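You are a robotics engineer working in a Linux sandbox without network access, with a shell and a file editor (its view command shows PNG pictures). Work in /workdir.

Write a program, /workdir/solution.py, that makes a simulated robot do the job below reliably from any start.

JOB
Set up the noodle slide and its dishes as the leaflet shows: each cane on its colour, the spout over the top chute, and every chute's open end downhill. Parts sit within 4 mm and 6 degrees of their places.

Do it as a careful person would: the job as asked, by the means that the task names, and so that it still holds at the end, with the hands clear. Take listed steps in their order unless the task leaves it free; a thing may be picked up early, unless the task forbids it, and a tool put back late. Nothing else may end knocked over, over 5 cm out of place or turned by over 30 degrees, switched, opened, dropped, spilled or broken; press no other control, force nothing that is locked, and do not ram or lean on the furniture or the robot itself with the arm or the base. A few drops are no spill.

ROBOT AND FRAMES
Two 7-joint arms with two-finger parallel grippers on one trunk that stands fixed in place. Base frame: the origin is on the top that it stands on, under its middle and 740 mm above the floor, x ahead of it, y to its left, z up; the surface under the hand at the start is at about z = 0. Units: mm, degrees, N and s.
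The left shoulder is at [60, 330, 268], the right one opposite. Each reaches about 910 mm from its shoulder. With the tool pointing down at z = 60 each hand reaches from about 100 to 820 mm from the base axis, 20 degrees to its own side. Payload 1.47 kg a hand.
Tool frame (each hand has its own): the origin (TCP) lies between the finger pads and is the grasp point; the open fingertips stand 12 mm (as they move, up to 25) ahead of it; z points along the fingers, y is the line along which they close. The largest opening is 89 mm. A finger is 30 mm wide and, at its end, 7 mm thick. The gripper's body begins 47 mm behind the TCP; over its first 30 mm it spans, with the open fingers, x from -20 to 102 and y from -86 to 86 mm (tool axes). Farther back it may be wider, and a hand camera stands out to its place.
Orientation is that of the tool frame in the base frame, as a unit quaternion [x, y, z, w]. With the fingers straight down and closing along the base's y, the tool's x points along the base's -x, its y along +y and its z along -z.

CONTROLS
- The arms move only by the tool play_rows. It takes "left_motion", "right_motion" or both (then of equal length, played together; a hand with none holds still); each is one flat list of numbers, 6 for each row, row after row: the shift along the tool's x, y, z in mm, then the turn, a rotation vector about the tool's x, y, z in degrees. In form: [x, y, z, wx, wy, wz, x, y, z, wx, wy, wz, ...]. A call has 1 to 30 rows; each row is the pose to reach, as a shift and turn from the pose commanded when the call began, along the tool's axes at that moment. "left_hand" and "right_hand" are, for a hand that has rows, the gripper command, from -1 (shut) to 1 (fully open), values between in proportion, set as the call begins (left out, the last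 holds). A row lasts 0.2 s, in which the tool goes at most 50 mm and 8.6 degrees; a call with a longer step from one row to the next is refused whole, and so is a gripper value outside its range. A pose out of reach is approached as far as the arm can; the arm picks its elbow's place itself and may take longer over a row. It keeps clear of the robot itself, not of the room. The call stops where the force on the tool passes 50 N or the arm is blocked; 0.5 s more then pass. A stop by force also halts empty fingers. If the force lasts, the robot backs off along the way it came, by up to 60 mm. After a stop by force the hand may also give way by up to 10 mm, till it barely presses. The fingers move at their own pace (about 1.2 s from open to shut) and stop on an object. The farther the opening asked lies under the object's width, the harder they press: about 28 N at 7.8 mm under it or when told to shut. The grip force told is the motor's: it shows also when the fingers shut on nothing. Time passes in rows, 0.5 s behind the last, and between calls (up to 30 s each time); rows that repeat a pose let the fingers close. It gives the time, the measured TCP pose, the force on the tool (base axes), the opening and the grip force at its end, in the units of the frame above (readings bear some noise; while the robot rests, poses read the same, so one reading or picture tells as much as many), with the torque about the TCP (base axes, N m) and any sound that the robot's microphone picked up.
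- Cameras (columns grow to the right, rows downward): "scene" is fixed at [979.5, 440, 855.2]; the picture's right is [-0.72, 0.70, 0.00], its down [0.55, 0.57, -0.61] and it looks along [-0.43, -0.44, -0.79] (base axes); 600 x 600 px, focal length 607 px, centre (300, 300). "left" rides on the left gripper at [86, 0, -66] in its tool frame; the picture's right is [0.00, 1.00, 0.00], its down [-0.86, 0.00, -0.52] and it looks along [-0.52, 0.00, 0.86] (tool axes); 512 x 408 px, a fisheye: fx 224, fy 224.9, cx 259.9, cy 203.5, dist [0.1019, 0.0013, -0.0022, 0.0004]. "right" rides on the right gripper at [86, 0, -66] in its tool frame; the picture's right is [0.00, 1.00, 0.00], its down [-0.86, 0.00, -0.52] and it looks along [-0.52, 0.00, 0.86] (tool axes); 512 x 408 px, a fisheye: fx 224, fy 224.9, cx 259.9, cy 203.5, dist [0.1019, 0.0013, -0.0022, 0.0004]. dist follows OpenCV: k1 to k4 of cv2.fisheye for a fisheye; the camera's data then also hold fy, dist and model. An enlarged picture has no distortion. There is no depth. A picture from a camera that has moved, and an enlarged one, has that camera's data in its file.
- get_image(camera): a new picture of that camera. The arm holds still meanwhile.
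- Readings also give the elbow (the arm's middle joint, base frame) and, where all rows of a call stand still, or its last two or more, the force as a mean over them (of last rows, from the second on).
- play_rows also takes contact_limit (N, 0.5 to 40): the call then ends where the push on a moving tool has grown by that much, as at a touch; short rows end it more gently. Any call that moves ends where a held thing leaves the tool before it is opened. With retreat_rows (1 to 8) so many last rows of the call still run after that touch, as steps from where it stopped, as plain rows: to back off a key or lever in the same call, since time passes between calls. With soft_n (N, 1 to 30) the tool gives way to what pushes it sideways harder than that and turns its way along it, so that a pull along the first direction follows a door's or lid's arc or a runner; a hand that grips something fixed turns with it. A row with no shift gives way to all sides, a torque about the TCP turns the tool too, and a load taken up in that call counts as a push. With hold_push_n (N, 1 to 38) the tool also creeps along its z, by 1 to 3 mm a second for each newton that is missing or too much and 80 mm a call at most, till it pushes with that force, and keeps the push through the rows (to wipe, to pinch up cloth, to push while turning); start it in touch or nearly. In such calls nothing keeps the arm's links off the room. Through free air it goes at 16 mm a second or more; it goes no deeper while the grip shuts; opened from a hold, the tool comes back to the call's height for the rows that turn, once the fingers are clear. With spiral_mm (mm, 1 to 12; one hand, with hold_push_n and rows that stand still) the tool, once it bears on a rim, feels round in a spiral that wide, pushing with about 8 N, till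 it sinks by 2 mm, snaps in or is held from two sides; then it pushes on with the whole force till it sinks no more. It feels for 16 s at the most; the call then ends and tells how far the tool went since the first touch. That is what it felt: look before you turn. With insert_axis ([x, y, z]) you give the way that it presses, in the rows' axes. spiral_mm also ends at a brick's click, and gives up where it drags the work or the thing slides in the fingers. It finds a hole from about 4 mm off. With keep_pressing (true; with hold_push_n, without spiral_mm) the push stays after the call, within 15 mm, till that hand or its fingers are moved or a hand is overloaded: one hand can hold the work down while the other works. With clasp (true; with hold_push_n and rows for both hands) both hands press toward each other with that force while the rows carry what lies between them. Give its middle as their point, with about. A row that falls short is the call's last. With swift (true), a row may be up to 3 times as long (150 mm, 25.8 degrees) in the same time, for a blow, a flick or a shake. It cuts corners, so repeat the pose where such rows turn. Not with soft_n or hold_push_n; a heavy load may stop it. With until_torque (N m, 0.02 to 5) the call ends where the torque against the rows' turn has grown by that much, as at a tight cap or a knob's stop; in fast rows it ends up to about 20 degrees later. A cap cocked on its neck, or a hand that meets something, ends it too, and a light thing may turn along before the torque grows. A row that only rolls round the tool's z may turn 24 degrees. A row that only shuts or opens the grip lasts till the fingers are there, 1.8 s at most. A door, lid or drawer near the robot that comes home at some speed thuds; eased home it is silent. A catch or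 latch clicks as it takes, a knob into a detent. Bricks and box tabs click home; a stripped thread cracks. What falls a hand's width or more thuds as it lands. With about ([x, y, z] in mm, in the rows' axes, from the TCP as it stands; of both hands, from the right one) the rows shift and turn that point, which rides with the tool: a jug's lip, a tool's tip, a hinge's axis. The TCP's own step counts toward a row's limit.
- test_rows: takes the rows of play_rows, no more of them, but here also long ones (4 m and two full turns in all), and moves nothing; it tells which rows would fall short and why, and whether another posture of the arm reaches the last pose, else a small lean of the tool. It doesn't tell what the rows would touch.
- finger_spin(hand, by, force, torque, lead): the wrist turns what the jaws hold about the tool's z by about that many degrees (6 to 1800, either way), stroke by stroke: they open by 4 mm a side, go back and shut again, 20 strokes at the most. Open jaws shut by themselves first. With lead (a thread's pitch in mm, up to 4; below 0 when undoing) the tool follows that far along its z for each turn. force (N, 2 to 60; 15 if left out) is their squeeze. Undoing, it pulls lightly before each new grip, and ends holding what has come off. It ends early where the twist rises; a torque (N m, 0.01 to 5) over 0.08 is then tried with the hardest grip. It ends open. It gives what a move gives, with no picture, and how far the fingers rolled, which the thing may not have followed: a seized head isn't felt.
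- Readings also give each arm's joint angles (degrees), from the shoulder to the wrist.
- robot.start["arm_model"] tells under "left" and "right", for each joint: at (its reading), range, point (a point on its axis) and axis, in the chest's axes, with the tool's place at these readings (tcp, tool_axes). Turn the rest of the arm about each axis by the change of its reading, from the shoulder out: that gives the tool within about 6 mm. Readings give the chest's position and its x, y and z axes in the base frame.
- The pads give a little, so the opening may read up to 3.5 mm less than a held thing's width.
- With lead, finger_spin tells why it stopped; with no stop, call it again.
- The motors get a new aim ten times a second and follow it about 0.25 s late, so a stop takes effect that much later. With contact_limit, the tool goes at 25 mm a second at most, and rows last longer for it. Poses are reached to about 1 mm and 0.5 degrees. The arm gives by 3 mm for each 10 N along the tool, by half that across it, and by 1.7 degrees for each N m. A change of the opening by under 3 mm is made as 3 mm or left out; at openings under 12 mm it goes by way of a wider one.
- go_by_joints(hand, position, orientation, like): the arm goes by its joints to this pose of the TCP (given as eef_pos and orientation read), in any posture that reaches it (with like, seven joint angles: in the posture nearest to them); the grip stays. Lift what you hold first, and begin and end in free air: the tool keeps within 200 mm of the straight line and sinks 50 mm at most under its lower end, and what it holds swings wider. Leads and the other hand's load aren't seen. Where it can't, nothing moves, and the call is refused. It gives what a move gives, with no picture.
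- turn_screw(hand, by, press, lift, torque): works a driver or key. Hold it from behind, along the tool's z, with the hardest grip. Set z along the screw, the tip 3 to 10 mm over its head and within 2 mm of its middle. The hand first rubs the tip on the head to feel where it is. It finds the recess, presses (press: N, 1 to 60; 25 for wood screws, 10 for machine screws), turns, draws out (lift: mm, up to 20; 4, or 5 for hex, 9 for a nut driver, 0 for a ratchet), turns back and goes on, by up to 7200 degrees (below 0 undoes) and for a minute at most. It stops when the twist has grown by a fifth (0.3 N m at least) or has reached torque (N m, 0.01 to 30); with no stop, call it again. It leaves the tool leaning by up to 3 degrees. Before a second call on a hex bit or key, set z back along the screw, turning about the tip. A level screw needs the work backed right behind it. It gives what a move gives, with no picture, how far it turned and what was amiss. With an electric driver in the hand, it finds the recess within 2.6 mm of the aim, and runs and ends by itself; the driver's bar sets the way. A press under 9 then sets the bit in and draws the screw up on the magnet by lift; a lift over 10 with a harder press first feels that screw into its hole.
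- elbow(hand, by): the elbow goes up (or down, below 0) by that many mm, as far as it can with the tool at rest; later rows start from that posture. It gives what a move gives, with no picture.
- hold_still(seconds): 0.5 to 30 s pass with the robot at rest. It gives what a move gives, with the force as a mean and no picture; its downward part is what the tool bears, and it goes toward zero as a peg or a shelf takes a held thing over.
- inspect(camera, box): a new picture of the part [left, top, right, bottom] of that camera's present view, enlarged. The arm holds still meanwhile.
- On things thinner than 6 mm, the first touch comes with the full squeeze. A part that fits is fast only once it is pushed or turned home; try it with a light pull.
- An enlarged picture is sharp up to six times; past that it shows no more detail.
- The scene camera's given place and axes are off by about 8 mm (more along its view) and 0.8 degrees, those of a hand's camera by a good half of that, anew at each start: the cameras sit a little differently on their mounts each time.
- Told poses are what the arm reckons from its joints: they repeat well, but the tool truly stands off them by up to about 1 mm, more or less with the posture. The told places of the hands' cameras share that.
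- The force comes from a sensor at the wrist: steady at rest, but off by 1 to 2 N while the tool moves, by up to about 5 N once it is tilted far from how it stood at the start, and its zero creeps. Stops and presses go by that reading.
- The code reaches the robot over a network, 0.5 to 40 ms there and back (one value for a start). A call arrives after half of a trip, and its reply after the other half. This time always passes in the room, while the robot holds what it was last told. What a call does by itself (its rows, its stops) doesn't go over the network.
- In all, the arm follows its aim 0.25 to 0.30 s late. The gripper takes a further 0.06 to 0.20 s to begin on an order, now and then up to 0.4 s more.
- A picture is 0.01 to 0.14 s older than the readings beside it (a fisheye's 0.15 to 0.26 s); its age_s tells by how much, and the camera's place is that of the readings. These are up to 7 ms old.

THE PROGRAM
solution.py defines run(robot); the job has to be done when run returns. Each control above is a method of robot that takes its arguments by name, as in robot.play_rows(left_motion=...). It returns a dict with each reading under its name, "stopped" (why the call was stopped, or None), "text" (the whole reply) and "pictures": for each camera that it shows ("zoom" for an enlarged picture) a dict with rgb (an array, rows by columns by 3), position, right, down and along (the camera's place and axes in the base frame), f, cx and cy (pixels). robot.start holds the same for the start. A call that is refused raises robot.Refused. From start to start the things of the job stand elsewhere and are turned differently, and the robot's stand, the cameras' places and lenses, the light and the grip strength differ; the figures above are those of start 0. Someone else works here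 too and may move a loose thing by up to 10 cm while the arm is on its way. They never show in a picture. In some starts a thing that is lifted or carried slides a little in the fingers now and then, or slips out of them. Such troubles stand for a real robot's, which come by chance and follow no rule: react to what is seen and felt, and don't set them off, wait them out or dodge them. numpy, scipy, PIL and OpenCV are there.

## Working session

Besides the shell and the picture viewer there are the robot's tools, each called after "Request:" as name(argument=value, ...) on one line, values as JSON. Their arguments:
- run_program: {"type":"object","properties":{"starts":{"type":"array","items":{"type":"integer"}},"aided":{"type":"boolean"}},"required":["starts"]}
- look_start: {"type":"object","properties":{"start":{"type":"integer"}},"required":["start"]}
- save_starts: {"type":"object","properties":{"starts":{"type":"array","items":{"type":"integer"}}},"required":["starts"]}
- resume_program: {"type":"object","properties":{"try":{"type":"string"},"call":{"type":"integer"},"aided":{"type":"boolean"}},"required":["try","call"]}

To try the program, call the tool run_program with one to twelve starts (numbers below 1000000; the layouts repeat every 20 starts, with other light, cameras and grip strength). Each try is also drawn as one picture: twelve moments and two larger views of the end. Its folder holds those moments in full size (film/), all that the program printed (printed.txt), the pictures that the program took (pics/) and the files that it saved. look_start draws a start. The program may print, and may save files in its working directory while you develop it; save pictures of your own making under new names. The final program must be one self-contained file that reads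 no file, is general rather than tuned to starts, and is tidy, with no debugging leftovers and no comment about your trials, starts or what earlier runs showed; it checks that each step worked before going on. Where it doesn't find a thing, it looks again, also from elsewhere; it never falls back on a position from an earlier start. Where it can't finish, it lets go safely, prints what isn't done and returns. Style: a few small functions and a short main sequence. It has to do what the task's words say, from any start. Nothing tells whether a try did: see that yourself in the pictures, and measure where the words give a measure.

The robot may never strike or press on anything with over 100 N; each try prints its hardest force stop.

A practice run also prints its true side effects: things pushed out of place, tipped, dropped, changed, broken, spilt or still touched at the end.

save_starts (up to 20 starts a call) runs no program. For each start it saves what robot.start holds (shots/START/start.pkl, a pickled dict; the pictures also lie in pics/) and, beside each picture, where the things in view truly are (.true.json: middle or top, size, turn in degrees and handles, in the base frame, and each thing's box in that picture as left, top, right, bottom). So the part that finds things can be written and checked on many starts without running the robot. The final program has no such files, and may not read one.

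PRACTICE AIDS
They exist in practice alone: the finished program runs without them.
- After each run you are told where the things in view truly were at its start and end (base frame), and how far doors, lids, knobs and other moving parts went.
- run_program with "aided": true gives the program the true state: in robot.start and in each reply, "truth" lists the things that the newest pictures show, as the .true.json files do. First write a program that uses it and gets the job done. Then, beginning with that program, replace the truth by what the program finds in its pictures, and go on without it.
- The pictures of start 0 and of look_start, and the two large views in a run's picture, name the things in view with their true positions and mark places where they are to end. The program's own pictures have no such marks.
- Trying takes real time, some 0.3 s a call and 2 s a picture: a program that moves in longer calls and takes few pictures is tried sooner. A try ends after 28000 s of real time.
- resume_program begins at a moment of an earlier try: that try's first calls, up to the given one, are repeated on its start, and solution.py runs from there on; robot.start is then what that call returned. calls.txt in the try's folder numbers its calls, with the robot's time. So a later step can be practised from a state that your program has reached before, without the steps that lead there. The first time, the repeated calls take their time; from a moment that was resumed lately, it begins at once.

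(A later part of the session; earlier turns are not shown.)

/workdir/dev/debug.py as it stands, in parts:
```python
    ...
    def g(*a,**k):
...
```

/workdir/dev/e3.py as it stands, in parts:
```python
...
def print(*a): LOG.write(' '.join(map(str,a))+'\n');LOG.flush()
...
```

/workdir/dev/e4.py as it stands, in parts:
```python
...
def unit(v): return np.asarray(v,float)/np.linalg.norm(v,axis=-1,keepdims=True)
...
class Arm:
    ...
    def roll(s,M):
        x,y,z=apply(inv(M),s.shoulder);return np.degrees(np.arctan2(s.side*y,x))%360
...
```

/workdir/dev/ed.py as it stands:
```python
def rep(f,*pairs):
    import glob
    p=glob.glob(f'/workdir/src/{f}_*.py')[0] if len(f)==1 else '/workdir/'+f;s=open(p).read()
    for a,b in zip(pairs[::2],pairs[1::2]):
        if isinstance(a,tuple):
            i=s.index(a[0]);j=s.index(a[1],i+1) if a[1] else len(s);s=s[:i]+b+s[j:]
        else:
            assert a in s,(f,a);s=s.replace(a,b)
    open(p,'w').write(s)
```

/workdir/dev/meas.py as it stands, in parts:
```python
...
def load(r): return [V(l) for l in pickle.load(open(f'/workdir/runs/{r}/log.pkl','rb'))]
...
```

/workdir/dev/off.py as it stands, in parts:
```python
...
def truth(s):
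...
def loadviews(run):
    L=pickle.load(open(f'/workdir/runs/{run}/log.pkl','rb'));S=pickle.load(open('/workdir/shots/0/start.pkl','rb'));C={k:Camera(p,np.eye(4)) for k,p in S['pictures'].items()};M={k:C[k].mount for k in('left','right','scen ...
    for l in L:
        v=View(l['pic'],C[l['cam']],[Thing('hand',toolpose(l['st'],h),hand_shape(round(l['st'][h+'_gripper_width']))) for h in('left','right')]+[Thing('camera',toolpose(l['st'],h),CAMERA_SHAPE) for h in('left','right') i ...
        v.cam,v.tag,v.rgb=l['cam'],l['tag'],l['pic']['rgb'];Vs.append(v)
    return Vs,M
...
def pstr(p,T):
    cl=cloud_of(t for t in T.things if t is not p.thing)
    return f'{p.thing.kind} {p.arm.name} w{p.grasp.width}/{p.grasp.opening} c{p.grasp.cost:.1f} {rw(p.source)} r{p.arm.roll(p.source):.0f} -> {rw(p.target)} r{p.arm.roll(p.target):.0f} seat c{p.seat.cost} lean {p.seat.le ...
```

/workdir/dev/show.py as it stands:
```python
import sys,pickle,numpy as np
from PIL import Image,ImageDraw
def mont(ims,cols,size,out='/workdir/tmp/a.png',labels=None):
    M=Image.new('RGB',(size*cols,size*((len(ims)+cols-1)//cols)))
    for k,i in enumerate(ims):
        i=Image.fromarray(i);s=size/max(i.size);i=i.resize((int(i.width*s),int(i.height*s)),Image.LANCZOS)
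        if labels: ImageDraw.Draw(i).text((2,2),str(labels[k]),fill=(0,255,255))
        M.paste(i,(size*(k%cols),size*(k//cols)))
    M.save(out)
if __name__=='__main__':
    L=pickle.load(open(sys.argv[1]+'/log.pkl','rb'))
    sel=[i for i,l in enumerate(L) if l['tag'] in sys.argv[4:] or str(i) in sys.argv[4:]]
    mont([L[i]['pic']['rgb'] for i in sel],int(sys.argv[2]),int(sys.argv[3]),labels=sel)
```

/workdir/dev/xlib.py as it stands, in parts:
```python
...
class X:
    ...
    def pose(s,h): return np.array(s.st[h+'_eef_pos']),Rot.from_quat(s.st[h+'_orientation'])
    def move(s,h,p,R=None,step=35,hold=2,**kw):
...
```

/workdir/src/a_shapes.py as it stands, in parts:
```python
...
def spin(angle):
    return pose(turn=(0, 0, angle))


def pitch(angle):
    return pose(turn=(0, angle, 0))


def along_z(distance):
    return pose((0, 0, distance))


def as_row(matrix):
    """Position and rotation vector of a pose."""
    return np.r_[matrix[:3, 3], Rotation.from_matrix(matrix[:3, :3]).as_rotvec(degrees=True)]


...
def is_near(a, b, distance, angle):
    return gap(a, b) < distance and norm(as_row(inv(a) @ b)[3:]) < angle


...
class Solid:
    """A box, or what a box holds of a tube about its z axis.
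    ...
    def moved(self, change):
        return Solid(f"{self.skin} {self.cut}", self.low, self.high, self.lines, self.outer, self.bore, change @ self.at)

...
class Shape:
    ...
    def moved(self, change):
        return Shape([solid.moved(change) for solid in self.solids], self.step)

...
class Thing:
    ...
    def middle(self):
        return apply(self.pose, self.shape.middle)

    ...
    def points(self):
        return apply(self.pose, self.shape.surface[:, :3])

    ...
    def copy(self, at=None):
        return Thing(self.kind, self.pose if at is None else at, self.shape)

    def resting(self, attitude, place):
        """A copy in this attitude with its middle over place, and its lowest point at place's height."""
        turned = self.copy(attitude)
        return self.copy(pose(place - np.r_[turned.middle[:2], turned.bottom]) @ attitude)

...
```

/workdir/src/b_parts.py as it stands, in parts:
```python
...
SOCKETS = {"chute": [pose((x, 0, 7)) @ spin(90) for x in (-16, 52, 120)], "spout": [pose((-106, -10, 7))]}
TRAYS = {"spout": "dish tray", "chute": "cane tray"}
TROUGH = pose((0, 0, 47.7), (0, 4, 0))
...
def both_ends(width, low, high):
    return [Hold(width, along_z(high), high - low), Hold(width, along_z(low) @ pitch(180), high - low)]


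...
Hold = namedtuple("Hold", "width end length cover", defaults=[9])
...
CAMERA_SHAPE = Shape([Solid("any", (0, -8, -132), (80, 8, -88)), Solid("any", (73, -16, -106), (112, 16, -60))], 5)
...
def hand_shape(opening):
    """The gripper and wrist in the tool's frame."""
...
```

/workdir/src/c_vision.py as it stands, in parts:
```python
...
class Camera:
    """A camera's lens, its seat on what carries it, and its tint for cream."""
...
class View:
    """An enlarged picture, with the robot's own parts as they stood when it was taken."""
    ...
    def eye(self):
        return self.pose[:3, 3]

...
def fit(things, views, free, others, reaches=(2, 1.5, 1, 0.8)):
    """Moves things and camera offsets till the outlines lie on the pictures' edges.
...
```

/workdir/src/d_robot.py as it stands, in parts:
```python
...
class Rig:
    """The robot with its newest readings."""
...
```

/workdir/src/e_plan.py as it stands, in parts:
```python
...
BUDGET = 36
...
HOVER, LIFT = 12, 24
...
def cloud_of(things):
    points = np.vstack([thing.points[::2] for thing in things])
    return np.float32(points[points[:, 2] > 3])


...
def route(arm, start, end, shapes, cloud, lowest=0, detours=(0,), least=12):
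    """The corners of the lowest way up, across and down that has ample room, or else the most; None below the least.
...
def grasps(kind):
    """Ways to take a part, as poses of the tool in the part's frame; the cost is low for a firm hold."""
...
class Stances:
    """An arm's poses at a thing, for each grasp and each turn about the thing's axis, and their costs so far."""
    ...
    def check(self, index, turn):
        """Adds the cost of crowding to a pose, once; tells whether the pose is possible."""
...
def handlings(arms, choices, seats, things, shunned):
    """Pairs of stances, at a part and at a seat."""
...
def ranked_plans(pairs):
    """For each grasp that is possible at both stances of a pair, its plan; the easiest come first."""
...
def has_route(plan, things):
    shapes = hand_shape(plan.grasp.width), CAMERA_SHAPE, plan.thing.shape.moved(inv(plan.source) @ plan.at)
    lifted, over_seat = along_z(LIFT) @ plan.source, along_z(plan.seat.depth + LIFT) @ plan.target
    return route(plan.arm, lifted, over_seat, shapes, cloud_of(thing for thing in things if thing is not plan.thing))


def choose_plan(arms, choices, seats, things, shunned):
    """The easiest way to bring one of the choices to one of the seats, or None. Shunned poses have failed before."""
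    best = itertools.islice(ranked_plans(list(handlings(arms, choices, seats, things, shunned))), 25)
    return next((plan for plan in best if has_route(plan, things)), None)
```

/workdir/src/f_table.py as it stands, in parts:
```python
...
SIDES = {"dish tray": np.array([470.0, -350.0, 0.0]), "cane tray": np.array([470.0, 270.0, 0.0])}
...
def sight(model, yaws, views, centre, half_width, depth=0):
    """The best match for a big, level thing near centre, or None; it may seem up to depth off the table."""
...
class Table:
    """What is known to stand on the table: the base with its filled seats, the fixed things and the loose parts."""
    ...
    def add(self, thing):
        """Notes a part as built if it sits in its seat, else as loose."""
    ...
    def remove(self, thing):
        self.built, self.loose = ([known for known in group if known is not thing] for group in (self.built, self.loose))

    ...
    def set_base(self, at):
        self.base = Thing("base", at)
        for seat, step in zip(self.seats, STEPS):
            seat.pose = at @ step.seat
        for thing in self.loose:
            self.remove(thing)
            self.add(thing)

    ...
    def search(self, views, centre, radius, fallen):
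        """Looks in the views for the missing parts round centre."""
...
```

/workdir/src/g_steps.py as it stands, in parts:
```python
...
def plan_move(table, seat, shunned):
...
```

```bash
cd /workdir; cat src/c_vision.py
```

```text
# ---------------------------------------------------------------- pictures

DIRECTIONS = 12


class Offset:
    """A small correction to a camera's told pose."""

    def __init__(self):
        self.pose = np.eye(4)


def told_pose(picture):
    matrix = pose(picture["position"])
    matrix[:3, :3] = np.c_[picture["right"], picture["down"], picture["along"]]
    return matrix


class Camera:
    """A camera's lens, its seat on what carries it, and its tint for cream."""

    def __init__(self, picture, carrier):
        self.picture, self.seat = picture, inv(carrier) @ told_pose(picture)
        self.mount, self.cream = Offset(), np.float32([0.35, -0.1])

    def box(self, carrier, points):
        """The part of the camera's whole picture that holds these points."""
        seen = unit(apply(inv(carrier @ self.seat @ self.mount.pose), points))
        angle = np.arccos(seen[:, 2:]).clip(0, 1.2)
        fisheye = self.picture.get("dist")
        out = angle + fisheye[0] * angle ** 3 if fisheye is not None else np.tan(angle)
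        pixels = unit(seen[:, :2]) * out * self.picture["f"] + (self.picture["cx"], self.picture["cy"])
        corners = np.clip([pixels.min(0), pixels.max(0)], 0, self.picture["rgb"].shape[1::-1])
        return [int(value) for value in corners.flat]


class View:
    """An enlarged picture, with the robot's own parts as they stood when it was taken."""

    def __init__(self, picture, camera, robot_parts):
        self.told, self.camera, self.robot_parts = told_pose(picture), camera, robot_parts
        self.mount, self.offset = camera.mount, Offset()
        self.focal = picture["f"]
        self.lens = np.array([[self.focal, 0, picture["cx"] - 0.5], [0, self.focal, picture["cy"] - 0.5], [0, 0, 1]])
        self.image = cv2.GaussianBlur(picture["rgb"].astype(np.float32), (0, 0), 0.8)
        self.size = np.array(self.image.shape[1::-1])
        self._edge_maps = {}

    @property
    def pose(self):
        return self.told @ self.mount.pose @ self.offset.pose

    @property
    def eye(self):
        return self.pose[:3, 3]

    def scale(self, points):
        """Pixels to the mm at these points."""
        return self.focal / apply(inv(self.pose), points)[..., 2].clip(20)

    def project(self, points):
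        seen = apply(inv(self.pose), points) @ self.lens.T
        return seen[..., :2] / seen[..., 2:].clip(1)

    def across(self, points, directions):
        """Unit normals, in the picture, of lines through points."""
        return unit((self.project(points + 0.1 * directions) - self.project(points))[:, ::-1] * (-1, 1))

    def frames(self, points):
        pixels = self.project(points)
        return ((pixels > 3) & (pixels < self.size - 4)).all(-1)

    def hidden(self, points, things):
        return np.any([thing.hides(points, self.eye) for thing in things], 0)

    def sample(self, pixels):
        return cv2.remap(self.image, pixels.astype(np.float32), None, cv2.INTER_CUBIC,
                         borderMode=cv2.BORDER_REPLICATE)

    @cached_property
    def colour_maps(self):
        """For each colour and pixel, from 0 to 255, how well they agree."""
        warmth, hue = np.moveaxis(tints(self.image) - self.camera.cream, -1, 0)
        misfits = [((warmth - w - slope * (hue - h)) / w_spread) ** 2 + ((hue - h) / h_spread) ** 2
                   for w, h, w_spread, h_spread, slope in COLOURS.values()]
        return np.uint8(255 / (1 + (np.array(misfits) / 2.5) ** 2))

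    def edge_maps(self, slack):
        """For each direction and pixel, from 0 to 255, how clear an edge lies within slack pixels."""
        if not self._edge_maps:
            level = np.log(self.image + 20)
            dx, dy = (cv2.Sobel(level, -1, *order, scale=1 / 8) for order in ((1, 0), (0, 1)))
            angles = np.arange(DIRECTIONS, dtype=np.float32) * np.pi / DIRECTIONS
            slopes = np.array([norm(dx * np.cos(a) + dy * np.sin(a), axis=-1) for a in angles])
            clear = (slopes - 1.5 * np.roll(slopes, DIRECTIONS // 2, 0)).clip(0) ** 2
            self._edge_maps[0] = np.uint8(255 * clear / (clear + 0.035 ** 2))
        if slack not in self._edge_maps:
            disc = cv2.getStructuringElement(cv2.MORPH_ELLIPSE, (2 * slack + 1,) * 2)
            self._edge_maps[slack] = np.array([cv2.dilate(m, disc) for m in self._edge_maps[0]])
        return self._edge_maps[slack]


def tints(image):
    """Warmth, which changes much with the light, and hue from green to purple, which changes little."""
    return np.log(np.float32(image) + 6) @ np.float32([(0.62, 0.78), (0.16, -1.4), (-0.78, 0.62)])


def seen_rows(thing, view, rows, others):
    """Those of a thing's model rows that the view shows, and their share of the ones facing it."""
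    rows = rows[~thing.hides(apply(thing.pose, rows[:, :3]), view.eye)]
    if others is None:
        return rows, 1.0
    points = apply(thing.pose, rows[:, :3])
    shown = view.frames(points)
    shown[shown] = ~view.hidden(points[shown], [t for t in others if t is not thing] + view.robot_parts)
    return rows[shown], shown.sum() / max(len(shown), 1)


class Pattern:
    """The edges and colours that a thing would show in one view, to be tried at nearby poses."""

    def __init__(self, thing, view, others, count):
        eye = apply(inv(thing.pose), view.eye)
        self.view, self.scale = view, view.scale(thing.middle)
        self.lines, self.share = seen_rows(thing, view, thing.shape.outline(eye)[:count], others)
        self.patches, _ = seen_rows(thing, view, thing.shape.facing(eye, count), others)
        normals = view.across(apply(thing.pose, self.lines[:, :3]), self.lines[:, 3:] @ thing.pose[:3, :3].T)
        self.directions = np.rint(np.arctan2(normals[:, 1], normals[:, 0]) * DIRECTIONS / np.pi) % DIRECTIONS

    def _look_up(self, maps, layers, points, poses):
        """For each pose, the maps' mean over the points that are in the picture, and their share."""
        cameras = np.float32(self.view.lens @ inv(self.view.pose)[:3] @ poses).reshape(-1, 4)
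        seen = (cameras @ np.float32(np.c_[points, np.ones(len(points))].T)).reshape(len(poses), 3, -1)
        x, y = np.int32(seen[:, :2] / seen[:, 2:].clip(1) + 0.5).transpose(1, 0, 2)
        width, height = self.view.image.shape[1::-1]
        inside = (x > 0) & (x < width) & (y > 0) & (y < height)
        values = maps.take((np.int32(layers) * height + y) * width + x, mode="clip") * inside
        count = inside.sum(1)
        return values.sum(1) / (255 * count.clip(1)), count / max(len(points), 1)

    def edges(self, poses, slack):
        maps = self.view.edge_maps(min(int(slack * self.scale + 0.5), 20))
        return self._look_up(maps, self.directions, self.lines[:, :3], poses)

    def colours(self, poses):
        return 0.25 + 0.75 * self._look_up(self.view.colour_maps, self.patches[:, 3], self.patches[:, :3], poses)[0]

    def scores(self, poses, slack):
        """How well the view bears out each pose (0 to 1) with edges up to slack mm off, and how much it shows."""
        edges, framed = self.edges(poses, slack)
        return edges * self.colours(poses), self.share * framed


def scores(patterns, poses, slack):
    """The views' mean score for each pose, less for a pose that they hardly show."""
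    merits, shares = np.array([pattern.scores(poses, slack) for pattern in patterns]).swapaxes(0, 1)
    shown = shares.sum(0)
    return (merits * shares).sum(0) / np.maximum(shown, min(2, shown.max()) + 1e-6)


def match(thing, views, others):
    """How well the views bear out a thing's pose, and how many whole views of it they amount to."""
    patterns = [Pattern(thing, view, others, 400) for view in views]
    return scores(patterns, thing.pose[None], 0.8)[0], sum(pattern.share for pattern in patterns)


def edge_errors(thing, view, others, reach):
    """Outline points, how far (mm) the picture's nearest edge lies from each, and in which direction."""
    rows = thing.shape.outline(apply(inv(thing.pose), view.eye))
    rows, _ = seen_rows(thing, view, rows[view.frames(apply(thing.pose, rows[:, :3]))][:700], others)
    if len(rows) < 8:
        return None
    points = apply(thing.pose, rows[:, :3])
    pixels, normals = view.project(points), view.across(points, rows[:, 3:] @ thing.pose[:3, :3].T)
    rates = np.stack([((view.project(points + 0.1 * axis) - pixels) * normals).sum(1) for axis in np.eye(3)], 1) * 10
    scale = norm(rates, axis=1)
    span = np.ceil(reach * np.median(scale)) + 2
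    steps = np.arange(-span, span + 0.1, 0.5)
    probes = pixels[:, None] + steps[:, None] * normals[:, None]
    profile = sum(view.sample(probes + k * normals[:, None, ::-1] * (-1, 1)) for k in (-1.2, 0, 1.2)) / 3
    slope = norm(profile[:, 2:] - profile[:, :-2], axis=2) / (profile.mean((1, 2))[:, None] + 20)
    before, here, after, steps = slope[:, :-2], slope[:, 1:-1], slope[:, 2:], steps[2:-2]
    merit = ((here > before) & (here >= after) & (here > 0.02)) * here / (here + 0.06)
    best = np.arange(len(points)), (merit * np.exp(-1.5 * (steps / span) ** 2)).argmax(1)
    bend = np.maximum(2 * here[best] - before[best] - after[best], 1e-6)
    found = steps[best[1]] + (0.25 * (after[best] - before[best]) / bend).clip(-0.5, 0.5)
    return points, rates / scale[:, None], found / scale, merit[best] / (0.15 ** 2 + (0.3 / scale) ** 2)


def fit(things, views, free, others, reaches=(2, 1.5, 1, 0.8)):
    """Moves things and camera offsets till the outlines lie on the pictures' edges.

    free gives, for each that may move, how far it may be off along and about its own axes.
    """
    slots = {item: slice(6 * i, 6 * i + 6) for i, item in enumerate(free)}
    stiffness = np.concatenate(list(free.values())).clip(1e-3) ** -2.0
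    moved = np.zeros(len(stiffness))
    for reach in reaches:
        normal, pull = np.diag(stiffness), -stiffness * moved
        for thing, view in itertools.product(things, views):
            measured = edge_errors(thing, view, others, reach)
            if measured is None:
                continue
            points, ways, errors, weights = measured
            weights = weights * min(1, 40 / len(points)) / (1 + (2.5 * errors / reach) ** 2)
            slopes = np.zeros((len(points), len(moved)))
            for item, frame, sign in ((thing, thing.pose, 1), (view.mount, view.pose, -1), (view.offset, view.pose, -1)):
                if item in slots:
                    levers = np.radians(np.cross(points - frame[:3, 3], ways))
                    slopes[:, slots[item]] = sign * np.c_[ways @ frame[:3, :3], levers @ frame[:3, :3]]
            normal += slopes.T @ (weights[:, None] * slopes)
            pull += slopes.T @ (weights * errors)
        step = np.linalg.solve(normal, pull)
        moved += step
        for item, slot in slots.items():
            item.pose = item.pose @ pose(step[slot][:3], step[slot][3:])


def home_in(thing, views, others, spread, slacks=(3, 2, 1)):
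    """Moves a thing to the best of many poses tried within spread (along and about its own axes)."""
    random, spread = np.random.default_rng(0), np.array(spread, float)
    for slack in slacks:
        patterns = [Pattern(thing, view, others, 200) for view in views]
        for _ in range(2):
            trials = random.normal(size=(250, 6)) * spread * random.random((250, 2)).repeat(3, 1)
            pivots = random.random((250, 1)) * 2 * thing.shape.middle[2]
            moves = np.tile(np.eye(4), (250, 1, 1))
            moves[:, :3, :3] = Rotation.from_rotvec(trials[:, 3:], degrees=True).as_matrix()
            moves[:, :3, 3] = trials[:, :3] + pivots * (UP - moves[:, :3, 2])
            poses = np.vstack([thing.pose @ moves, [thing.pose]])
            merit = scores(patterns, poses, slack) + scores(patterns, poses, slack / 3)
            thing.pose = poses[merit.argmax()]
            spread *= 0.75
    return merit.max() / 2


def guesses(model, attitudes, views, spots, known=()):
    """The likeliest poses, with their scores, of a thing like model that rests on one of these spots."""
    tiles = np.unique((spots[:, :2] - spots[:, :2].min(0)) // 150, axis=0, return_inverse=True)[1].ravel()
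    for tile in range(tiles.max() + 1):
        centre = spots[tiles == tile].mean(0)
        shifts = spots[tiles == tile] - centre
        probes = spots[tiles == tile] + min(model.shape.middle[2], 25) * UP
        shown = {view: view.frames(probes) & ~view.hidden(probes, [*known, *view.robot_parts]) for view in views}
        near = [view for view in views if shown[view].any()]
        promise = 0
        for tried, attitude in enumerate(shuffled([attitudes])):
            if not near or (tried > 7 and promise < 0.3):
                break
            thing = model.resting(attitude, centre)
            poses = np.tile(thing.pose, (len(shifts), 1, 1))
            poses[:, :3, 3] += shifts
            patterns = [Pattern(thing, view, None, 90) for view in near]
            for pattern in patterns:
                pattern.share = 0.2 + 0.8 * shown[pattern.view]
            merit = scores(patterns, poses, 3.5)
            promise = max(promise, merit.max())
            for _ in range(3):
                best = merit.argmax()
                yield merit[best], model.copy(poses[best].copy())
                merit[norm(shifts - shifts[best], axis=1) < 18] = 0


def distinct(ranked, count, known=()):
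    """The best few of (score, thing) pairs, without near repeats and those that clash with known things."""
    kept = []
    for _, thing in sorted(ranked, key=lambda pair: -pair[0]):
        new = all(norm(thing.middle - k.middle) > 14 or norm(thing.pose[:3, :3] - k.pose[:3, :3]) > 0.6 for k in kept)
        if new and not thing.clashes(known):
            kept.append(thing)
        if len(kept) == count:
            break
    return kept


def evidence(thing, views, others):
    """How much more of the pictures' edges a pose explains than it misses, weighted by how its colours agree."""
    at, patterns = thing.pose[None], [Pattern(thing, view, others, 400) for view in views]
    return sum(len(p.lines) * (p.edges(at, slack)[0] - 0.4) @ p.colours(at) for p in patterns for slack in (0.5, 1.3))


def refined(thing, views, others, slack, lean, alikes):
    """A copy of thing at the best pose within about slack mm and lean degrees, or at one that looks alike."""
    trial, leans = thing.copy(), np.minimum(thing.shape.turns(1.5 * slack)[:2], lean)
    home_in(trial, views, others, (slack, slack, slack, *leans, 3))
    fit([trial], views, {trial: (3, 3, 3, *leans, 3)}, others)
    if alikes and thing.kind in LOOK_ALIKES:
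        trial = max((thing.copy(trial.pose @ change) for change in LOOK_ALIKES[thing.kind]),
                    key=lambda alike: (alike.bottom > -4, evidence(alike, views, others)))
        fit([trial], views, {trial: (3, 3, 3, *leans, 8)}, others, (3, 2, 1.5, 1, 0.8))
    return trial


def slid(thing, tool):
    """The poses of a part that has slid down or swung in the fingers."""
    return [along_z(-drop) @ tool @ pitch(turn) @ inv(tool) @ thing.pose
            for drop, turn in ((6, 0), (12, 0), (18, 0), (25, 0), (8, 16), (8, -16), (22, 16), (22, -16))]


def tipped(thing):
    """The poses of a part whose foot stands on an edge."""
    top = along_z(2 * thing.shape.middle[2])
    return [thing.pose @ top @ pose(turn=14 * spin(angle)[:3, 0]) @ inv(top) for angle in range(0, 360, 72)]


def pin_down(thing, views, others, slack=4, known=False, rivals=()):
    """Makes a pose that is up to slack mm off exact, and tells how well the views bear it out.

    The thing keeps its lean, and if known its turn, unless another one or one of the rival poses is clearly better.
    """
    views = [view for view in views if view.frames(thing.middle)] or views
    others = [other for other in others if other is not thing]
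    weights = {refined(thing, views, others, slack, 0.3, not known): 1 if 2 < thing.lean < 178 else 1.12,
               refined(thing, views, others, slack, 12, True): 1,
               **{refined(thing.copy(at), views, others, 3, 4, False): 1 for at in rivals}}
    thing.pose = max(weights, key=lambda trial: weights[trial] * evidence(trial, views, others)).pose
    return match(thing, views, others)[0]
```

```bash
cd /workdir; cat > tmp/lay.py <<'E'
from off import *
import re
out={}
for s in range(20):
    S=pickle.load(open(f'shots/{s}/start.pkl','rb'));p=S['pictures']['scene']
    cam=Camera(p,np.eye(4));v=View(p,cam,[]);tr=truth(s)
    fit(tr,[v],{cam.mount:(6,6,15,.7,.7,.7)},tr,(14,10,7,5,4,3,2,2))
    fx={}
    fx['leaflet']=sight(Thing('leaflet'),np.arange(-30,31,1.5),[v],tr[0].middle*(.4,1,1),220)
    for k,c in SIDES.items(): fx[k]=sight(Thing(k),np.arange(-30,31,1.5),[v],c,150)
    ex={}
    for f in sorted(glob.glob('runs/0[12]*_start*/log.txt')):
        if int(f.split('start')[1].split('/')[0])%20!=s: continue
        for k in('white cane','spout'):
            m=re.search(r'  \+  <%s \[([^\]]*)\]'%k,open(f).read())
            if m: ex[k]=np.array(m.group(1).split(),float)
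    out[s]=dict(fixed={k:t and t.pose for k,t in fx.items()},ex=ex)
    print(s,np.r_[tr[0].pose[:2,3],as_row(tr[0].pose)[5]].round(),*[None if t is None else as_row(t.pose)[[0,1,5]].round() for t in fx.values()],*[x.round() for x in ex.values()],flush=True)
pickle.dump(out,open('tmp/layouts.pkl','wb'))
E
./py tmp/lay.py 2>&1 | sed 's/\. /  /g;s/  */ /g'
```

```text
0 [533 -40 -7.] [362 3 2.] [ 556 -311 -0.] [559 275 -0.] [ 440 -230 8 0 -0 -96.] [ 349 -300 19 -24 -52 -26.]
1 [598 -27 93.] [365 -7 -3.] [ 555 -318 0.] [555 273 0.] [ 439 -229 8 0 -0 -93.] [ 286 -287 20 -45 -35 128.]
2 [538 -10 86.] [355 3 -2.] [ 550 -308 1.] [559 272 -0.] [ 434 -225 7 0 0 -93.] [ 439 -271 4 3 -10 -85.]
3 [570 -16 97.] [350 11 2.] [ 556 -312 1.] [556 274 1.] [ 440 -230 8 -0 -0 -91.] [ 362 -298 -1 13 10 37.]
4 [592 -64 95.] [364 -73 2.] [ 559 -365 0.] [558 223 -1.] [ 438 -281 8 0 0 -100.] [ 361 -367 12 35 38 126.]
5 [569 -20 92.] [346 -25 0.] [ 560 -306 0.] [559 275 -0.] [ 440 -228 8 0 -0 -86.] [ 302 -294 21 5 57 -5.]
6 [558 -15 90.] [337 -16 5.] [ 555 -319 1.] None [ 440 -228 8 -0 -0 -88.] [ 355 -300 -0 17 -4 -13.]
7 [577 -67 96.] [337 -43 -1.] [ 607 -383 -1.] [559 226 -0.] [ 441 -277 8 0 0 -91.] [ 443 -343 4 0 0 -100.]
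8 [549 -22 -83.] [345 11 -4.] [ 560 -321 -3.] [554 281 -1.] [ 450 -230 8 0 -0 -89.] [ 300 -275 21 57 2 -88.]
9 [566 -59 92.] [354 -77 -0.] [ 552 -346 -7.] [553 237 2.] [ 435 -276 7 0 -0 -90.] [ 418 -340 22 -48 -28 129.]
10 [ 555 -34 -177.] [313 56 3.] [ 501 -301 2.] [513 284 -0.] [ 376 -233 6 -0 0 -85.] [ 374 -295 7 -24 -26 -172.]
11 [614 -20 86.] [356 -21 -2.] [ 606 -306 -1.] [558 276 0.] [ 440 -229 8 -0 -0 -90.] [ 365 -327 0 16 4 14.]
12 [558 -19 94.] [360 -18 -3.] [ 561 -319 -0.] [559 276 0.] [ 440 -229 8 -0 -0 -90.] [ 367 -322 20 5 -57 -175.]
13 [508 -73 -85.] [298 -81 -3.] [ 508 -366 1.] [498 219 1.] [ 390 -279 8 -0 -0 -86.] [ 310 -384 23 -26 51 27.]
14 [586 -13 89.] [351 15 5.] [ 556 -314 -0.] [561 275 0.] [ 440 -229 8 -0 -0 -90.] [ 408 -290 7 -33 7 -152.]
15 [552 -19 -84.] [362 -25 -3.] [ 561 -315 -2.] [580 277 -2.] [ 440 -228 7 -0 0 -90.] [ 321 -299 21 -5 57 5.]
16 [550 -20 90.] [362 -36 1.] [ 548 -302 2.] [557 276 1.] [ 424 -216 7 0 -0 -90.] [ 394 -322 7 24 0 -10.]
17 [572 -14 91.] [366 6 0.] [ 579 -294 1.] [561 294 1.] [ 447 -241 8 -0 0 -86.] [ 281 -288 21 -41 40 45.]
18 [547 -68 98.] [310 -62 -1.] [ 505 -365 0.] [551 223 -0.] [ 390 -281 8 -0 0 -90.] [ 232 -380 20 55 -16 -106.]
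19 [ 582 -125 -92.] [ 346 -175 5.] [ 557 -414 -0.] [555 171 0.] [ 439 -329 7 0 -0 -98.] [ 434 -392 6 -4 -23 -112.]
```

```bash
cd /workdir; cat > tmp/mk.py <<'E'
from off import *
class R: start=pickle.load(open('shots/0/start.pkl','rb'))
LAY=pickle.load(open('tmp/layouts.pkl','rb'))
def unrow(r,sign=1):
    zx,zy=np.radians(r[3:5]);z=unit([zx,zy,sign*np.sqrt(max(1-zx*zx-zy*zy,1e-4))]);c,s=np.cos(np.radians(r[5])),np.sin(np.radians(r[5]))
    x=unit([c,s,-(c*z[0]+s*z[1])/z[2]]);M=pose(r[:3]);M[:3,:3]=np.c_[x,np.cross(z,x),z];return M
def mk(s):
    T=Table(Rig(R));tr=truth(s);T.set_base(tr[0].pose);L=LAY[s%20];w=L['ex']['white cane']
    T.fixed={'leaflet':Thing('leaflet',L['fixed']['leaflet']),'dish tray':Thing('dish tray',pose((w[0]+115,w[1]-85,0))),'cane tray':Thing('cane tray',pose((w[0]+115,w[1]+505,0)))}
    if s%20 in(10,13,18):T.fixed['cane tray'].pose=L['fixed']['cane tray']
    T.loose=tr[1:]+[Thing(k,unrow(r)) for k,r in L['ex'].items()]
    return T
def upto(T,k):
    for st in T.seats[:k]:
        T.remove([t for t in T.loose if t.kind==st.kind][0])
    T.built=T.seats[:k];return T
def short(p,T): return ' '.join(pstr(p,T).replace('. ',' ').replace('.]',']').replace('[ ','[').split())
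def solve(T,st,n=4,show=True):
    for i in range(n):
        t0=time.time()
        try:p=plan_move(T,st,[])
        except Setback as e: print('   FAIL',e,'%.0fs'%(time.time()-t0));return 0
        if show or i or p.seat is not st:print('   %.0fs'%(time.time()-t0),short(p,T),flush=True)
        T.remove(p.thing);T.add(p.thing.copy(p.target@inv(p.source)@p.at))
        if st in T.built:return i+1
    print('   NOT SOLVED');return 0
E
cat > tmp/t20.py <<'E'
exec(open('tmp/mk.py').read())
T=upto(mk(13),15);st=T.seats[15];th=[t for t in T.loose if t.kind=='white cane']
t0=time.time()
for i,p in enumerate(ranked_plans(list(handlings(T.rig.arms.values(),th,[st],T.things,[])))):
    r=has_route(p,T.things)
    shapes = hand_shape(p.grasp.width), CAMERA_SHAPE, p.thing.shape.moved(inv(p.source) @ p.at)
    r2=route(p.arm,along_z(LIFT)@p.source,along_z(st.depth+LIFT)@p.target,shapes,cloud_of(t for t in T.things if t is not p.thing),0,(0,60,-60,120,-120))
    if i<8 or r or i%10==0: print(i,short(p,T),bool(r),bool(r2),'%.0f'%(time.time()-t0))
    if r:break
E
./py tmp/t20.py
```

```text
0 white cane right w24/46 c1.6 [390 -279 174 0 0] r279 -> [578 41 183 0 -0] r121 seat c0 lean 0 e0.0 c0.0 e0.0 c0.8 False False 5
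1 white cane right w24/46 c1.6 [390 -278 174 0 -10] r282 -> [578 39 182 -1 10] r119 seat c0 lean 0 e0.1 c0.0 e0.1 c1.1 False False 9
2 white cane right w24/34 c2.1 [390 -279 174 0 0] r279 -> [578 41 183 0 -0] r121 seat c0 lean 0 e0.0 c0.0 e0.0 c0.8 False False 13
3 white cane right w24/46 c2.2 [390 -279 184 0 0] r279 -> [578 41 193 0 -0] r121 seat c0 lean 0 e0.0 c0.0 e0.0 c0.7 False False 17
4 white cane right w24/46 c2.1 [390 -278 184 0 -10] r281 -> [579 39 192 -1 10] r119 seat c0 lean 0 e0.1 c0.0 e0.1 c0.8 False False 21
5 white cane right w24/46 c2.4 [390 -279 186 0 0] r279 -> [578 41 195 0 -0] r121 seat c0 lean 0 e0.0 c0.0 e0.0 c0.7 False False 25
6 white cane right w24/34 c2.7 [390 -279 184 0 0] r279 -> [578 41 193 0 -0] r121 seat c0 lean 0 e0.0 c0.0 e0.0 c0.7 False False 29
7 white cane right w24/34 c2.1 [390 -278 174 0 -10] r282 -> [578 39 182 -1 10] r119 seat c0 lean 0 e0.1 c0.0 e0.1 c1.2 False False 33
10 white cane right w24/46 c2.3 [390 -276 186 0 -10] r282 -> [579 37 194 -1 10] r119 seat c0 lean 0 e0.1 c0.0 e0.1 c1.2 False False 44
20 white cane right w24/34 c2.8 [392 -277 186 -7 -7] r145 -> [577 44 194 3 -9] r107 seat c0 lean 0 e0.1 c0.0 e0.3 c1.8 False False 79
24 white cane left w24/46 c2.3 [393 -274 185 -10 -17] r297 -> [578 47 193 2 -20] r300 seat c0 lean 0 e2.3 c0.0 e0.6 c0.0 True True 89
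```

```bash
cd /workdir; ./py - <<'E'
from ed import rep
rep('e', ('def choose_plan(arms', None), '''def choose_plan(arms, choices, seats, things, shunned):
    """The easiest way to bring one of the choices to one of the seats, or None. Shunned poses have failed before."""
    blocked = []
    for plan in ranked_plans(list(handlings(arms, choices, seats, things, shunned))):
        if not any(plan.arm is other.arm and is_near(plan.source, other.source, 20, 25)
                   and is_near(plan.target, other.target, 20, 25) for other in blocked):
            if has_route(plan, things):
                return plan
            blocked.append(plan)
        if len(blocked) == 25:
            break
    return None
''')
rep('g','''        yield move([thing], upright)
        upright += [seat] if thing.kind == seat.kind else []
''','''        if thing.kind == seat.kind and thing.lean < 15:
            yield move([thing], [rest for rest in upright if move([rest], [seat], others)])
        yield move([thing], upright)
        upright += [seat] if thing.kind == seat.kind else []
''')
E
cat > tmp/t21.py <<'E'
exec(open('tmp/mk.py').read())
for s in map(int,sys.argv[1:]):
    T=mk(s);t0=time.time();print('layout',s,flush=True)
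    for st in T.seats:
        t1=time.time()
        if not solve(T,st,show=False):break
        if time.time()-t1>8:print('   slow',st.kind,'%.0f'%(time.time()-t1))
E
(./py tmp/t21.py 13 0 1 2 3 4 5 6 7 8 > tmp/o1 2>&1 & ./py tmp/t21.py 9 10 11 12 14 15 16 17 18 19 > tmp/o2 2>&1; wait); cat tmp/o1 tmp/o2 | cut -c1-200
```

```text
layout 13
   slow basket 15
   slow pot 10
layout 0
   slow basket 13
   slow pot 9
layout 1
   slow basket 10
   9s spout right w42/64 c3.5 [246 -319 40 -12 -9] r153 -> [461 -375 47 12 12] r299 seat c0 lean 88 e0.9 c0.8 e0.5 c0.0
   2s spout right w42/64 c4.6 [459 -376 49 -26 -26] r137 -> [510 -153 234 31 35] r139 seat c4 lean 0 e1.6 c0.0 e2.8 c0.0
   0s spout right w42/64 c2.2 [524 -138 237 -0 0] r287 -> [524 -138 237 -0 -0] r155 seat c0 lean 0 e0.0 c0.0 e0.0 c0.0
   slow spout 11
layout 2
   slow basket 12
   slow pot 8
   slow yellow cane 20
layout 3
   slow basket 11
   slow pot 9
layout 4
   slow basket 12
   slow pot 8
layout 5
   slow basket 12
   slow pot 9
   slow yellow cane 11
   FAIL no hand can take it 14s
layout 6
   slow basket 12
   slow yellow cane 21
   slow yellow cane 23
layout 7
   slow basket 11
   slow pot 8
layout 8
   slow basket 13
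   slow yellow cane 9
layout 9
   slow basket 11
   slow pot 9
layout 10
   slow basket 9
   slow white cane 15
layout 11
   slow basket 10
   slow pot 9
   slow blue cane 13
layout 12
   slow basket 10
   slow yellow cane 9
layout 14
   slow basket 10
   slow pot 9
   slow yellow cane 12
layout 15
   slow basket 11
   slow yellow cane 11
   57s spout right w42/52 c4.8 [320 -285 40 -4 50] r58 -> [429 -399 46 52 10] r119 seat c0 lean 88 e2.9 c0.7 e4.2 c2.4
   2s spout right w42/64 c2.2 [462 -394 43 -28 0] r172 -> [622 81 230 -5 59] r103 seat c4 lean 0 e0.9 c1.3 e4.0 c0.0
   0s spout left w42/64 c2.2 [620 96 237 -0 -0] r269 -> [620 96 237 -0 0] r129 seat c0 lean 0 e0.0 c0.0 e0.0 c0.0
   slow spout 59
layout 16
   slow basket 10
   slow pot 9
   slow yellow cane 10
layout 17
   slow basket 10
   slow pot 9
   slow yellow cane 9
   FAIL no hand can take it 11s
layout 18
   slow basket 11
layout 19
   slow basket 12
   slow pot 8
   slow yellow cane 9
   slow yellow cane 10
   slow white cane 12
```

```bash
cd /workdir; ./py - <<'E'
from ed import rep
rep('b','''

SHAPES = {''','''

def lengthwise(length):
    """Holds across both ends, for a part that lies."""
    return [Hold(length, pose((5, 0, length / 2)) @ pitch(90) @ spin(angle), 10) for angle in (-90, 90)]


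SHAPES = {''',
'''    lengthwise = TROUGH @ pitch(90)
    solids = [Solid("green cream", (0, -20.3, -90), (20.3, 20.3, 90), "ts", 20.3, 16.7, lengthwise),
              Solid("cream", (0, -20, -90), (20, 20, -86), "b", 20, 0, lengthwise),''',
'''    pipe = TROUGH @ pitch(90)
    solids = [Solid("green cream", (0, -20.3, -90), (20.3, 20.3, 90), "ts", 20.3, 16.7, pipe),
              Solid("cream", (0, -20, -90), (20, 20, -86), "b", 20, 0, pipe),''',
'"cup": both_ends(46, 0, 46),','"cup": both_ends(46, 0, 46) + lengthwise(46),',
'"pot": both_ends(38, 0, 32),','"pot": both_ends(38, 0, 32) + lengthwise(32),',
'"spout": both_ends(42, 12, 58),','"spout": both_ends(42, 12, 58) + lengthwise(58),')
E
cat > tmp/t22.py <<'E'
exec(open('tmp/mk.py').read())
for s in (5,17,15,1,8,18):
    print(s);T=upto(mk(s),16);solve(T,T.seats[16])
print(65);T=upto(mk(5),16);T.loose=[Thing('spout',unrow(np.array([302.6,-269.6,20.6,-52.4,-23,113])))];solve(T,T.seats[16])
E
./py tmp/t22.py
```

```text
5
   FAIL no hand can take it 24s
17
   FAIL no hand can take it 17s
15
   58s spout right w42/52 c4.8 [320 -285 40 -4 50] r58 -> [429 -399 46 52 10] r119 seat c0 lean 88 e2.9 c0.7 e4.2 c2.4
   2s spout right w42/64 c2.2 [462 -394 43 -28 0] r172 -> [622 81 230 -5 59] r103 seat c4 lean 0 e0.9 c1.3 e4.0 c0.0
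   1s spout left w42/64 c2.2 [620 96 237 -0 -0] r269 -> [620 96 237 -0 0] r129 seat c0 lean 0 e0.0 c0.0 e0.0 c0.0
1
   11s spout right w42/64 c3.5 [246 -319 40 -12 -9] r153 -> [461 -375 47 12 12] r299 seat c0 lean 88 e0.9 c0.8 e0.5 c0.0
   2s spout right w42/64 c4.6 [459 -376 49 -26 -26] r137 -> [510 -153 234 31 35] r139 seat c4 lean 0 e1.6 c0.0 e2.8 c0.0
   0s spout right w42/64 c2.2 [524 -138 237 -0 0] r287 -> [524 -138 237 -0 -0] r155 seat c0 lean 0 e0.0 c0.0 e0.0 c0.0
8
   2s spout right w42/64 c3.0 [357 -273 38 -14 -1] r188 -> [601 87 241 60 25] r223 seat c0 lean 0 e0.2 c1.2 e6.6 c0.0
18
   2s spout right w42/64 c4.6 [283 -388 42 -40 -1] r192 -> [503 -188 236 -49 7] r36 seat c0 lean 0 e1.8 c2.6 e3.2 c0.6
65
   1s spout left w42/64 c3.8 [246 -291 38 31 -1] r114 -> [492 -115 245 2 -60] r117 seat c4 lean 0 e13.5 c7.0 e4.0 c0.0
   0s spout right w42/64 c2.2 [493 -130 237 -0 0] r225 -> [493 -130 237 -0 0] r286 seat c0 lean 0 e0.0 c0.0 e0.0 c0.0
```

```bash
cd /workdir; cat > tmp/t23.py <<'E'
exec(open('tmp/mk.py').read())
def why(T,th):
    cl=cloud_of(t for t in T.things if t is not th)
    for arm in T.rig.arms.values():
        S=Stances(arm,th,th.pose,th.pose,cl);G=grasps(th.kind);res=[]
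        for i,j in zip(*np.nonzero(S.costs<BUDGET)):
            e=S.costs[i,j]
            if S.check(i,j):res.append((S.costs[i,j]+G[i].cost,e,G[i].width,G[i].opening,rw(S.tools[i,j]),round(arm.roll(S.tools[i,j]))))
        res.sort(key=lambda r:r[0]);print(arm.name,len(S.checked),len(res),Counter(r[2] for r in res))
        for w in set(r[2] for r in res):
            for r in [r for r in res if r[2]==w][:2]:print('   %.1f %.1f'%r[:2],*r[2:])
if __name__=='__main__':
  print(Counter(g.width for g in grasps('spout')))
  for s in (5,17):
    T=upto(mk(s),16);print(s,rw(T.loose[0].pose),T.loose[0].bottom,rw(T.fixed['leaflet'].pose));why(T,T.loose[0])
E
./py tmp/t23.py; for r in 019_start17 021_start57 020_start45 013_start5; do grep "plan_move.*spout" runs/$r/log.txt | cut -c70-300; done
```

```text
Counter({42: 606, 58: 368})
5 [ 302. -294.   21.    5.   85.] 0.5590340668243172 [346. -25.   1.  -0.   0.]
left 3564 0 Counter()
right 4788 0 Counter()
17 [ 281. -288.   21.  -45.   45.] 0.466401569344697 [366.   6.   1.  -0.  -0.]
left 3308 0 Counter()
right 3850 0 Counter()
91.3] >  -> PLAN right <spout [ 281.4 -287.8   21.3  -40.6   40.5   44.8] > w 42/52 seatc 0 src [ 271.6 -278.    40.7  -30.8   30.7  135.1] roll 37 dst [ 452.9 -420.9   45.8   25.2   38.6   27.2] roll 94 cpu 39.3
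91.3] >  -> PLAN right <spout [ 436.7 -427.7   27.7   38.6   42.3  -42.8] > w 42/64 seatc 0 src [ 474.9 -385.8   46.1  -30.1  -33.  -132.4] roll 313 dst [ 512.9 -131.2  240.3  -35.    11.5  -18.2] roll 228 cpu 2.6
91.7] >  -> PLAN right <spout [ 299.7 -294.6   19.8    5.8   57.    -5.7] > w 42/64 seatc 0 src [ 301.1 -281.    39.4    4.4   43.8   84.2] roll 61 dst [ 442.  -402.    45.8   25.2   38.6   27.2] roll 95 cpu 11.3
91.8] >  -> PLAN right <spout [ 423.5 -408.7   27.    39.6   41.4  -43.6] > w 42/64 seatc 0 src [ 462.3 -368.    46.9  -30.2  -31.6 -133.7] roll 316 dst [ 511.5 -136.7  240.3  -35.2   10.8  -17.1] roll 226 cpu 1.5
91.3] >  -> PLAN right <spout [ 300.3 -293.9   20.3    5.3   57.    -5.6] > w 42/64 seatc 8 src [ 305.5 -287.9   37.4   -2.8   49.6   61.2] roll 70 dst [ 440.5 -422.8   44.6    0.    50.6   90. ] roll 58 cpu 8.2
91.3] >  -> PLAN right <spout [ 444.7 -428.7   27.6    0.    57.3   -0.5] > w 42/64 seatc 0 src [ 444.7 -376.    46.7   -0.   -37.9  -90. ] roll 286 dst [ 510.  -136.   236.2  -41.7   13.8  -18.3] roll 231 cpu 2.0
```

```bash
cd /workdir; ./py - <<'E'
from ed import rep
rep('b','"spout": both_ends(42, 12, 58) + lengthwise(58),','"spout": [*both_ends(42, 12, 58), *lengthwise(58), Hold(12, pitch(180), 12, 8)],')
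E
./py tmp/t23.py; ./py tmp/t22.py
```

```text
Counter({42: 606, 58: 368})
5 [ 302. -294.   21.    5.   85.] 0.5590340668243172 [346. -25.   1.  -0.   0.]
left 3564 0 Counter()
right 4788 0 Counter()
17 [ 281. -288.   21.  -45.   45.] 0.466401569344697 [366.   6.   1.  -0.  -0.]
left 3308 0 Counter()
right 3850 0 Counter()
5
   FAIL no hand can take it 21s
17
   FAIL no hand can take it 17s
15
   55s spout right w42/52 c4.8 [320 -285 40 -4 50] r58 -> [429 -399 46 52 10] r119 seat c0 lean 88 e2.9 c0.7 e4.2 c2.4
   2s spout right w42/64 c2.2 [462 -394 43 -28 0] r172 -> [622 81 230 -5 59] r103 seat c4 lean 0 e0.9 c1.3 e4.0 c0.0
   0s spout left w42/64 c2.2 [620 96 237 -0 -0] r269 -> [620 96 237 -0 0] r129 seat c0 lean 0 e0.0 c0.0 e0.0 c0.0
1
   10s spout right w42/64 c3.5 [246 -319 40 -12 -9] r153 -> [461 -375 47 12 12] r299 seat c0 lean 88 e0.9 c0.8 e0.5 c0.0
   2s spout right w42/64 c4.6 [459 -376 49 -26 -26] r137 -> [510 -153 234 31 35] r139 seat c4 lean 0 e1.6 c0.0 e2.8 c0.0
   0s spout right w42/64 c2.2 [524 -138 237 -0 0] r287 -> [524 -138 237 -0 -0] r155 seat c0 lean 0 e0.0 c0.0 e0.0 c0.0
8
   2s spout right w42/64 c3.0 [357 -273 38 -14 -1] r188 -> [601 87 241 60 25] r223 seat c0 lean 0 e0.2 c1.2 e6.6 c0.0
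18
   2s spout right w42/64 c4.6 [283 -388 42 -40 -1] r192 -> [503 -188 236 -49 7] r36 seat c0 lean 0 e1.8 c2.6 e3.2 c0.6
65
   1s spout left w42/64 c3.8 [246 -291 38 31 -1] r114 -> [492 -115 245 2 -60] r117 seat c4 lean 0 e13.5 c7.0 e4.0 c0.0
   0s spout right w42/64 c2.2 [493 -130 237 -0 0] r225 -> [493 -130 237 -0 0] r286 seat c0 lean 0 e0.0 c0.0 e0.0 c0.0
```

```bash
cd /workdir; ./py - <<'E'
from ed import rep
rep('e','bites += [(down, corner_bite) for down in (25, 45, length / 2)]','bites += [(down, corner_bite) for down in (25, 45, length / 2)] + [(-7, 6)]')
E
./py tmp/t23.py; ./py tmp/t22.py
```

```text
Counter({42: 606, 58: 368, 12: 4})
5 [ 302. -294.   21.    5.   85.] 0.5590340668243172 [346. -25.   1.  -0.   0.]
left 3564 0 Counter()
right 4812 10 Counter({12: 10})
   10.2 1.4 12 34 [ 301. -306.   39.    1.   16.] 265
   10.2 1.4 12 34 [ 301. -306.   39.    1.   16.] 85
17 [ 281. -288.   21.  -45.   45.] 0.466401569344697 [366.   6.   1.  -0.  -0.]
left 3318 3 Counter({12: 3})
   19.7 4.4 12 22 [ 296. -290.   37.  -32.   -9.] 190
   20.0 8.7 12 22 [ 293. -293.   39.  -21.    1.] 198
right 3884 11 Counter({12: 11})
   9.4 0.6 12 34 [ 290. -296.   40.  -11.   11.] 224
   9.4 0.6 12 34 [ 290. -296.   40.  -11.   11.] 44
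5
   25s spout right w12/34 c7.5 [301 -306 39 1 16] r85 -> [417 -418 44 12 12] r110 seat c0 lean 88 e1.1 c1.3 e0.3 c2.9
   2s spout right w42/64 c6.0 [470 -365 47 -37 -37] r316 -> [509 -123 248 -28 -11] r184 seat c0 lean 0 e4.9 c0.2 e1.0 c0.0
17
   17s spout right w12/34 c7.5 [290 -296 40 -11 11] r224 -> [424 -432 44 12 12] r289 seat c0 lean 88 e0.5 c1.2 e0.3 c2.9
   2s spout right w42/64 c6.0 [478 -378 47 -37 -37] r315 -> [510 -114 248 -27 -13] r179 seat c0 lean 0 e4.8 c0.2 e1.1 c0.0
15
   50s spout right w12/34 c7.5 [322 -311 39 -1 16] r76 -> [404 -394 44 17 0] r166 seat c0 lean 88 e0.6 c1.4 e0.6 c3.0
   1s spout right w42/64 c4.6 [466 -394 49 -38 0] r172 -> [602 106 234 42 -22] r257 seat c0 lean 0 e1.6 c0.0 e4.5 c0.0
1
   10s spout right w42/64 c3.5 [246 -319 40 -12 -9] r153 -> [461 -375 47 12 12] r299 seat c0 lean 88 e0.9 c0.8 e0.5 c0.0
   2s spout right w42/64 c4.6 [459 -376 49 -26 -26] r137 -> [510 -153 234 31 35] r139 seat c4 lean 0 e1.6 c0.0 e2.8 c0.0
   0s spout right w42/64 c2.2 [524 -138 237 -0 0] r287 -> [524 -138 237 -0 -0] r155 seat c0 lean 0 e0.0 c0.0 e0.0 c0.0
8
   1s spout right w42/64 c3.0 [357 -273 38 -14 -1] r188 -> [601 87 241 60 25] r223 seat c0 lean 0 e0.2 c1.2 e6.6 c0.0
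18
   1s spout right w42/64 c4.6 [283 -388 42 -40 -1] r192 -> [503 -188 236 -49 7] r36 seat c0 lean 0 e1.8 c2.6 e3.2 c0.6
65
   1s spout left w42/64 c3.8 [246 -291 38 31 -1] r114 -> [492 -115 245 2 -60] r117 seat c4 lean 0 e13.5 c7.0 e4.0 c0.0
   0s spout right w42/64 c2.2 [493 -130 237 -0 0] r225 -> [493 -130 237 -0 0] r286 seat c0 lean 0 e0.0 c0.0 e0.0 c0.0
```

```bash
cd /workdir; grep -n "lengthwise\|(-7, 6)" src/*.py | cut -c1-150; cat > tmp/t24.py <<'E'
exec(open('tmp/mk.py').read())
def case(seed):
    rg=np.random.default_rng(seed)
    s=rg.integers(20);k=rg.integers(17);T=upto(mk(s),k);st=T.seats[k]
    t=[t for t in T.loose if t.kind==st.kind][0];T.remove(t)
    cl=cloud_of(T.things)
    for _ in range(400):
        f=rg.random()**1.3;p=(t.middle*(1-f)+st.middle*f+rg.normal(size=3)*45)*(1,1,0)
        att=spin(rg.random()*360)@(pose(turn=(rg.choice([75,-75,90,180]),0,0)) if t.kind=='chute' else pitch({'lid':40,'basin':0,'basket':0}.get(t.kind,90))@spin(rg.choice([20,160])+0.))
        x=t.resting(att,p);p[2]=cl[KDTree(x.points[:,:2]).query(cl[:,:2],distance_upper_bound=4)[0]<3,2].max(initial=0)
        x=t.resting(att,p)
        if p[2]<(12 if seed%3 else 37) and p[0]>220:break
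    T.loose.append(x);return s,k,T,st,x
if __name__=='__main__':
  for seed in range(int(sys.argv[1]),int(sys.argv[2])):
    s,k,T,st,x=case(seed);print(seed,'L',s,k,x.kind,x.middle.round(),'lean %.0f'%x.lean,flush=True)
    print('  ->',solve(T,st,show=False),flush=True)
E
(timeout 560 ./py tmp/t24.py 0 40 > tmp/o1 2>&1 & timeout 560 ./py tmp/t24.py 40 80 > tmp/o2 2>&1; wait); cat tmp/o1 tmp/o2 | grep -c "^  ->"; cat tmp/o1 tmp/o2 | awk '/^[0-9]/{h=$0} /FAIL|NOT SOLVED/{print h, $0}'
```

```text
src/b_parts.py:100:def lengthwise(length):
src/b_parts.py:135:    "cup": both_ends(46, 0, 46) + lengthwise(46),
src/b_parts.py:136:    "pot": both_ends(38, 0, 32) + lengthwise(32),
src/b_parts.py:143:    "spout": [*both_ends(42, 12, 58), *lengthwise(58), Hold(12, pitch(180), 12, 8)],
src/e_plan.py:78:            bites += [(down, corner_bite) for down in (25, 45, length / 2)] + [(-7, 6)]
80
17 L 14 14 chute [419. -10.  17.] lean 75    FAIL no hand can take it 6s
26 L 17 8 chute [763. 222.  30.] lean 90    NOT SOLVED
38 L 4 8 chute [750. 152.  30.] lean 90    NOT SOLVED
68 L 9 8 chute [730.  61.  27.] lean 75    NOT SOLVED
```

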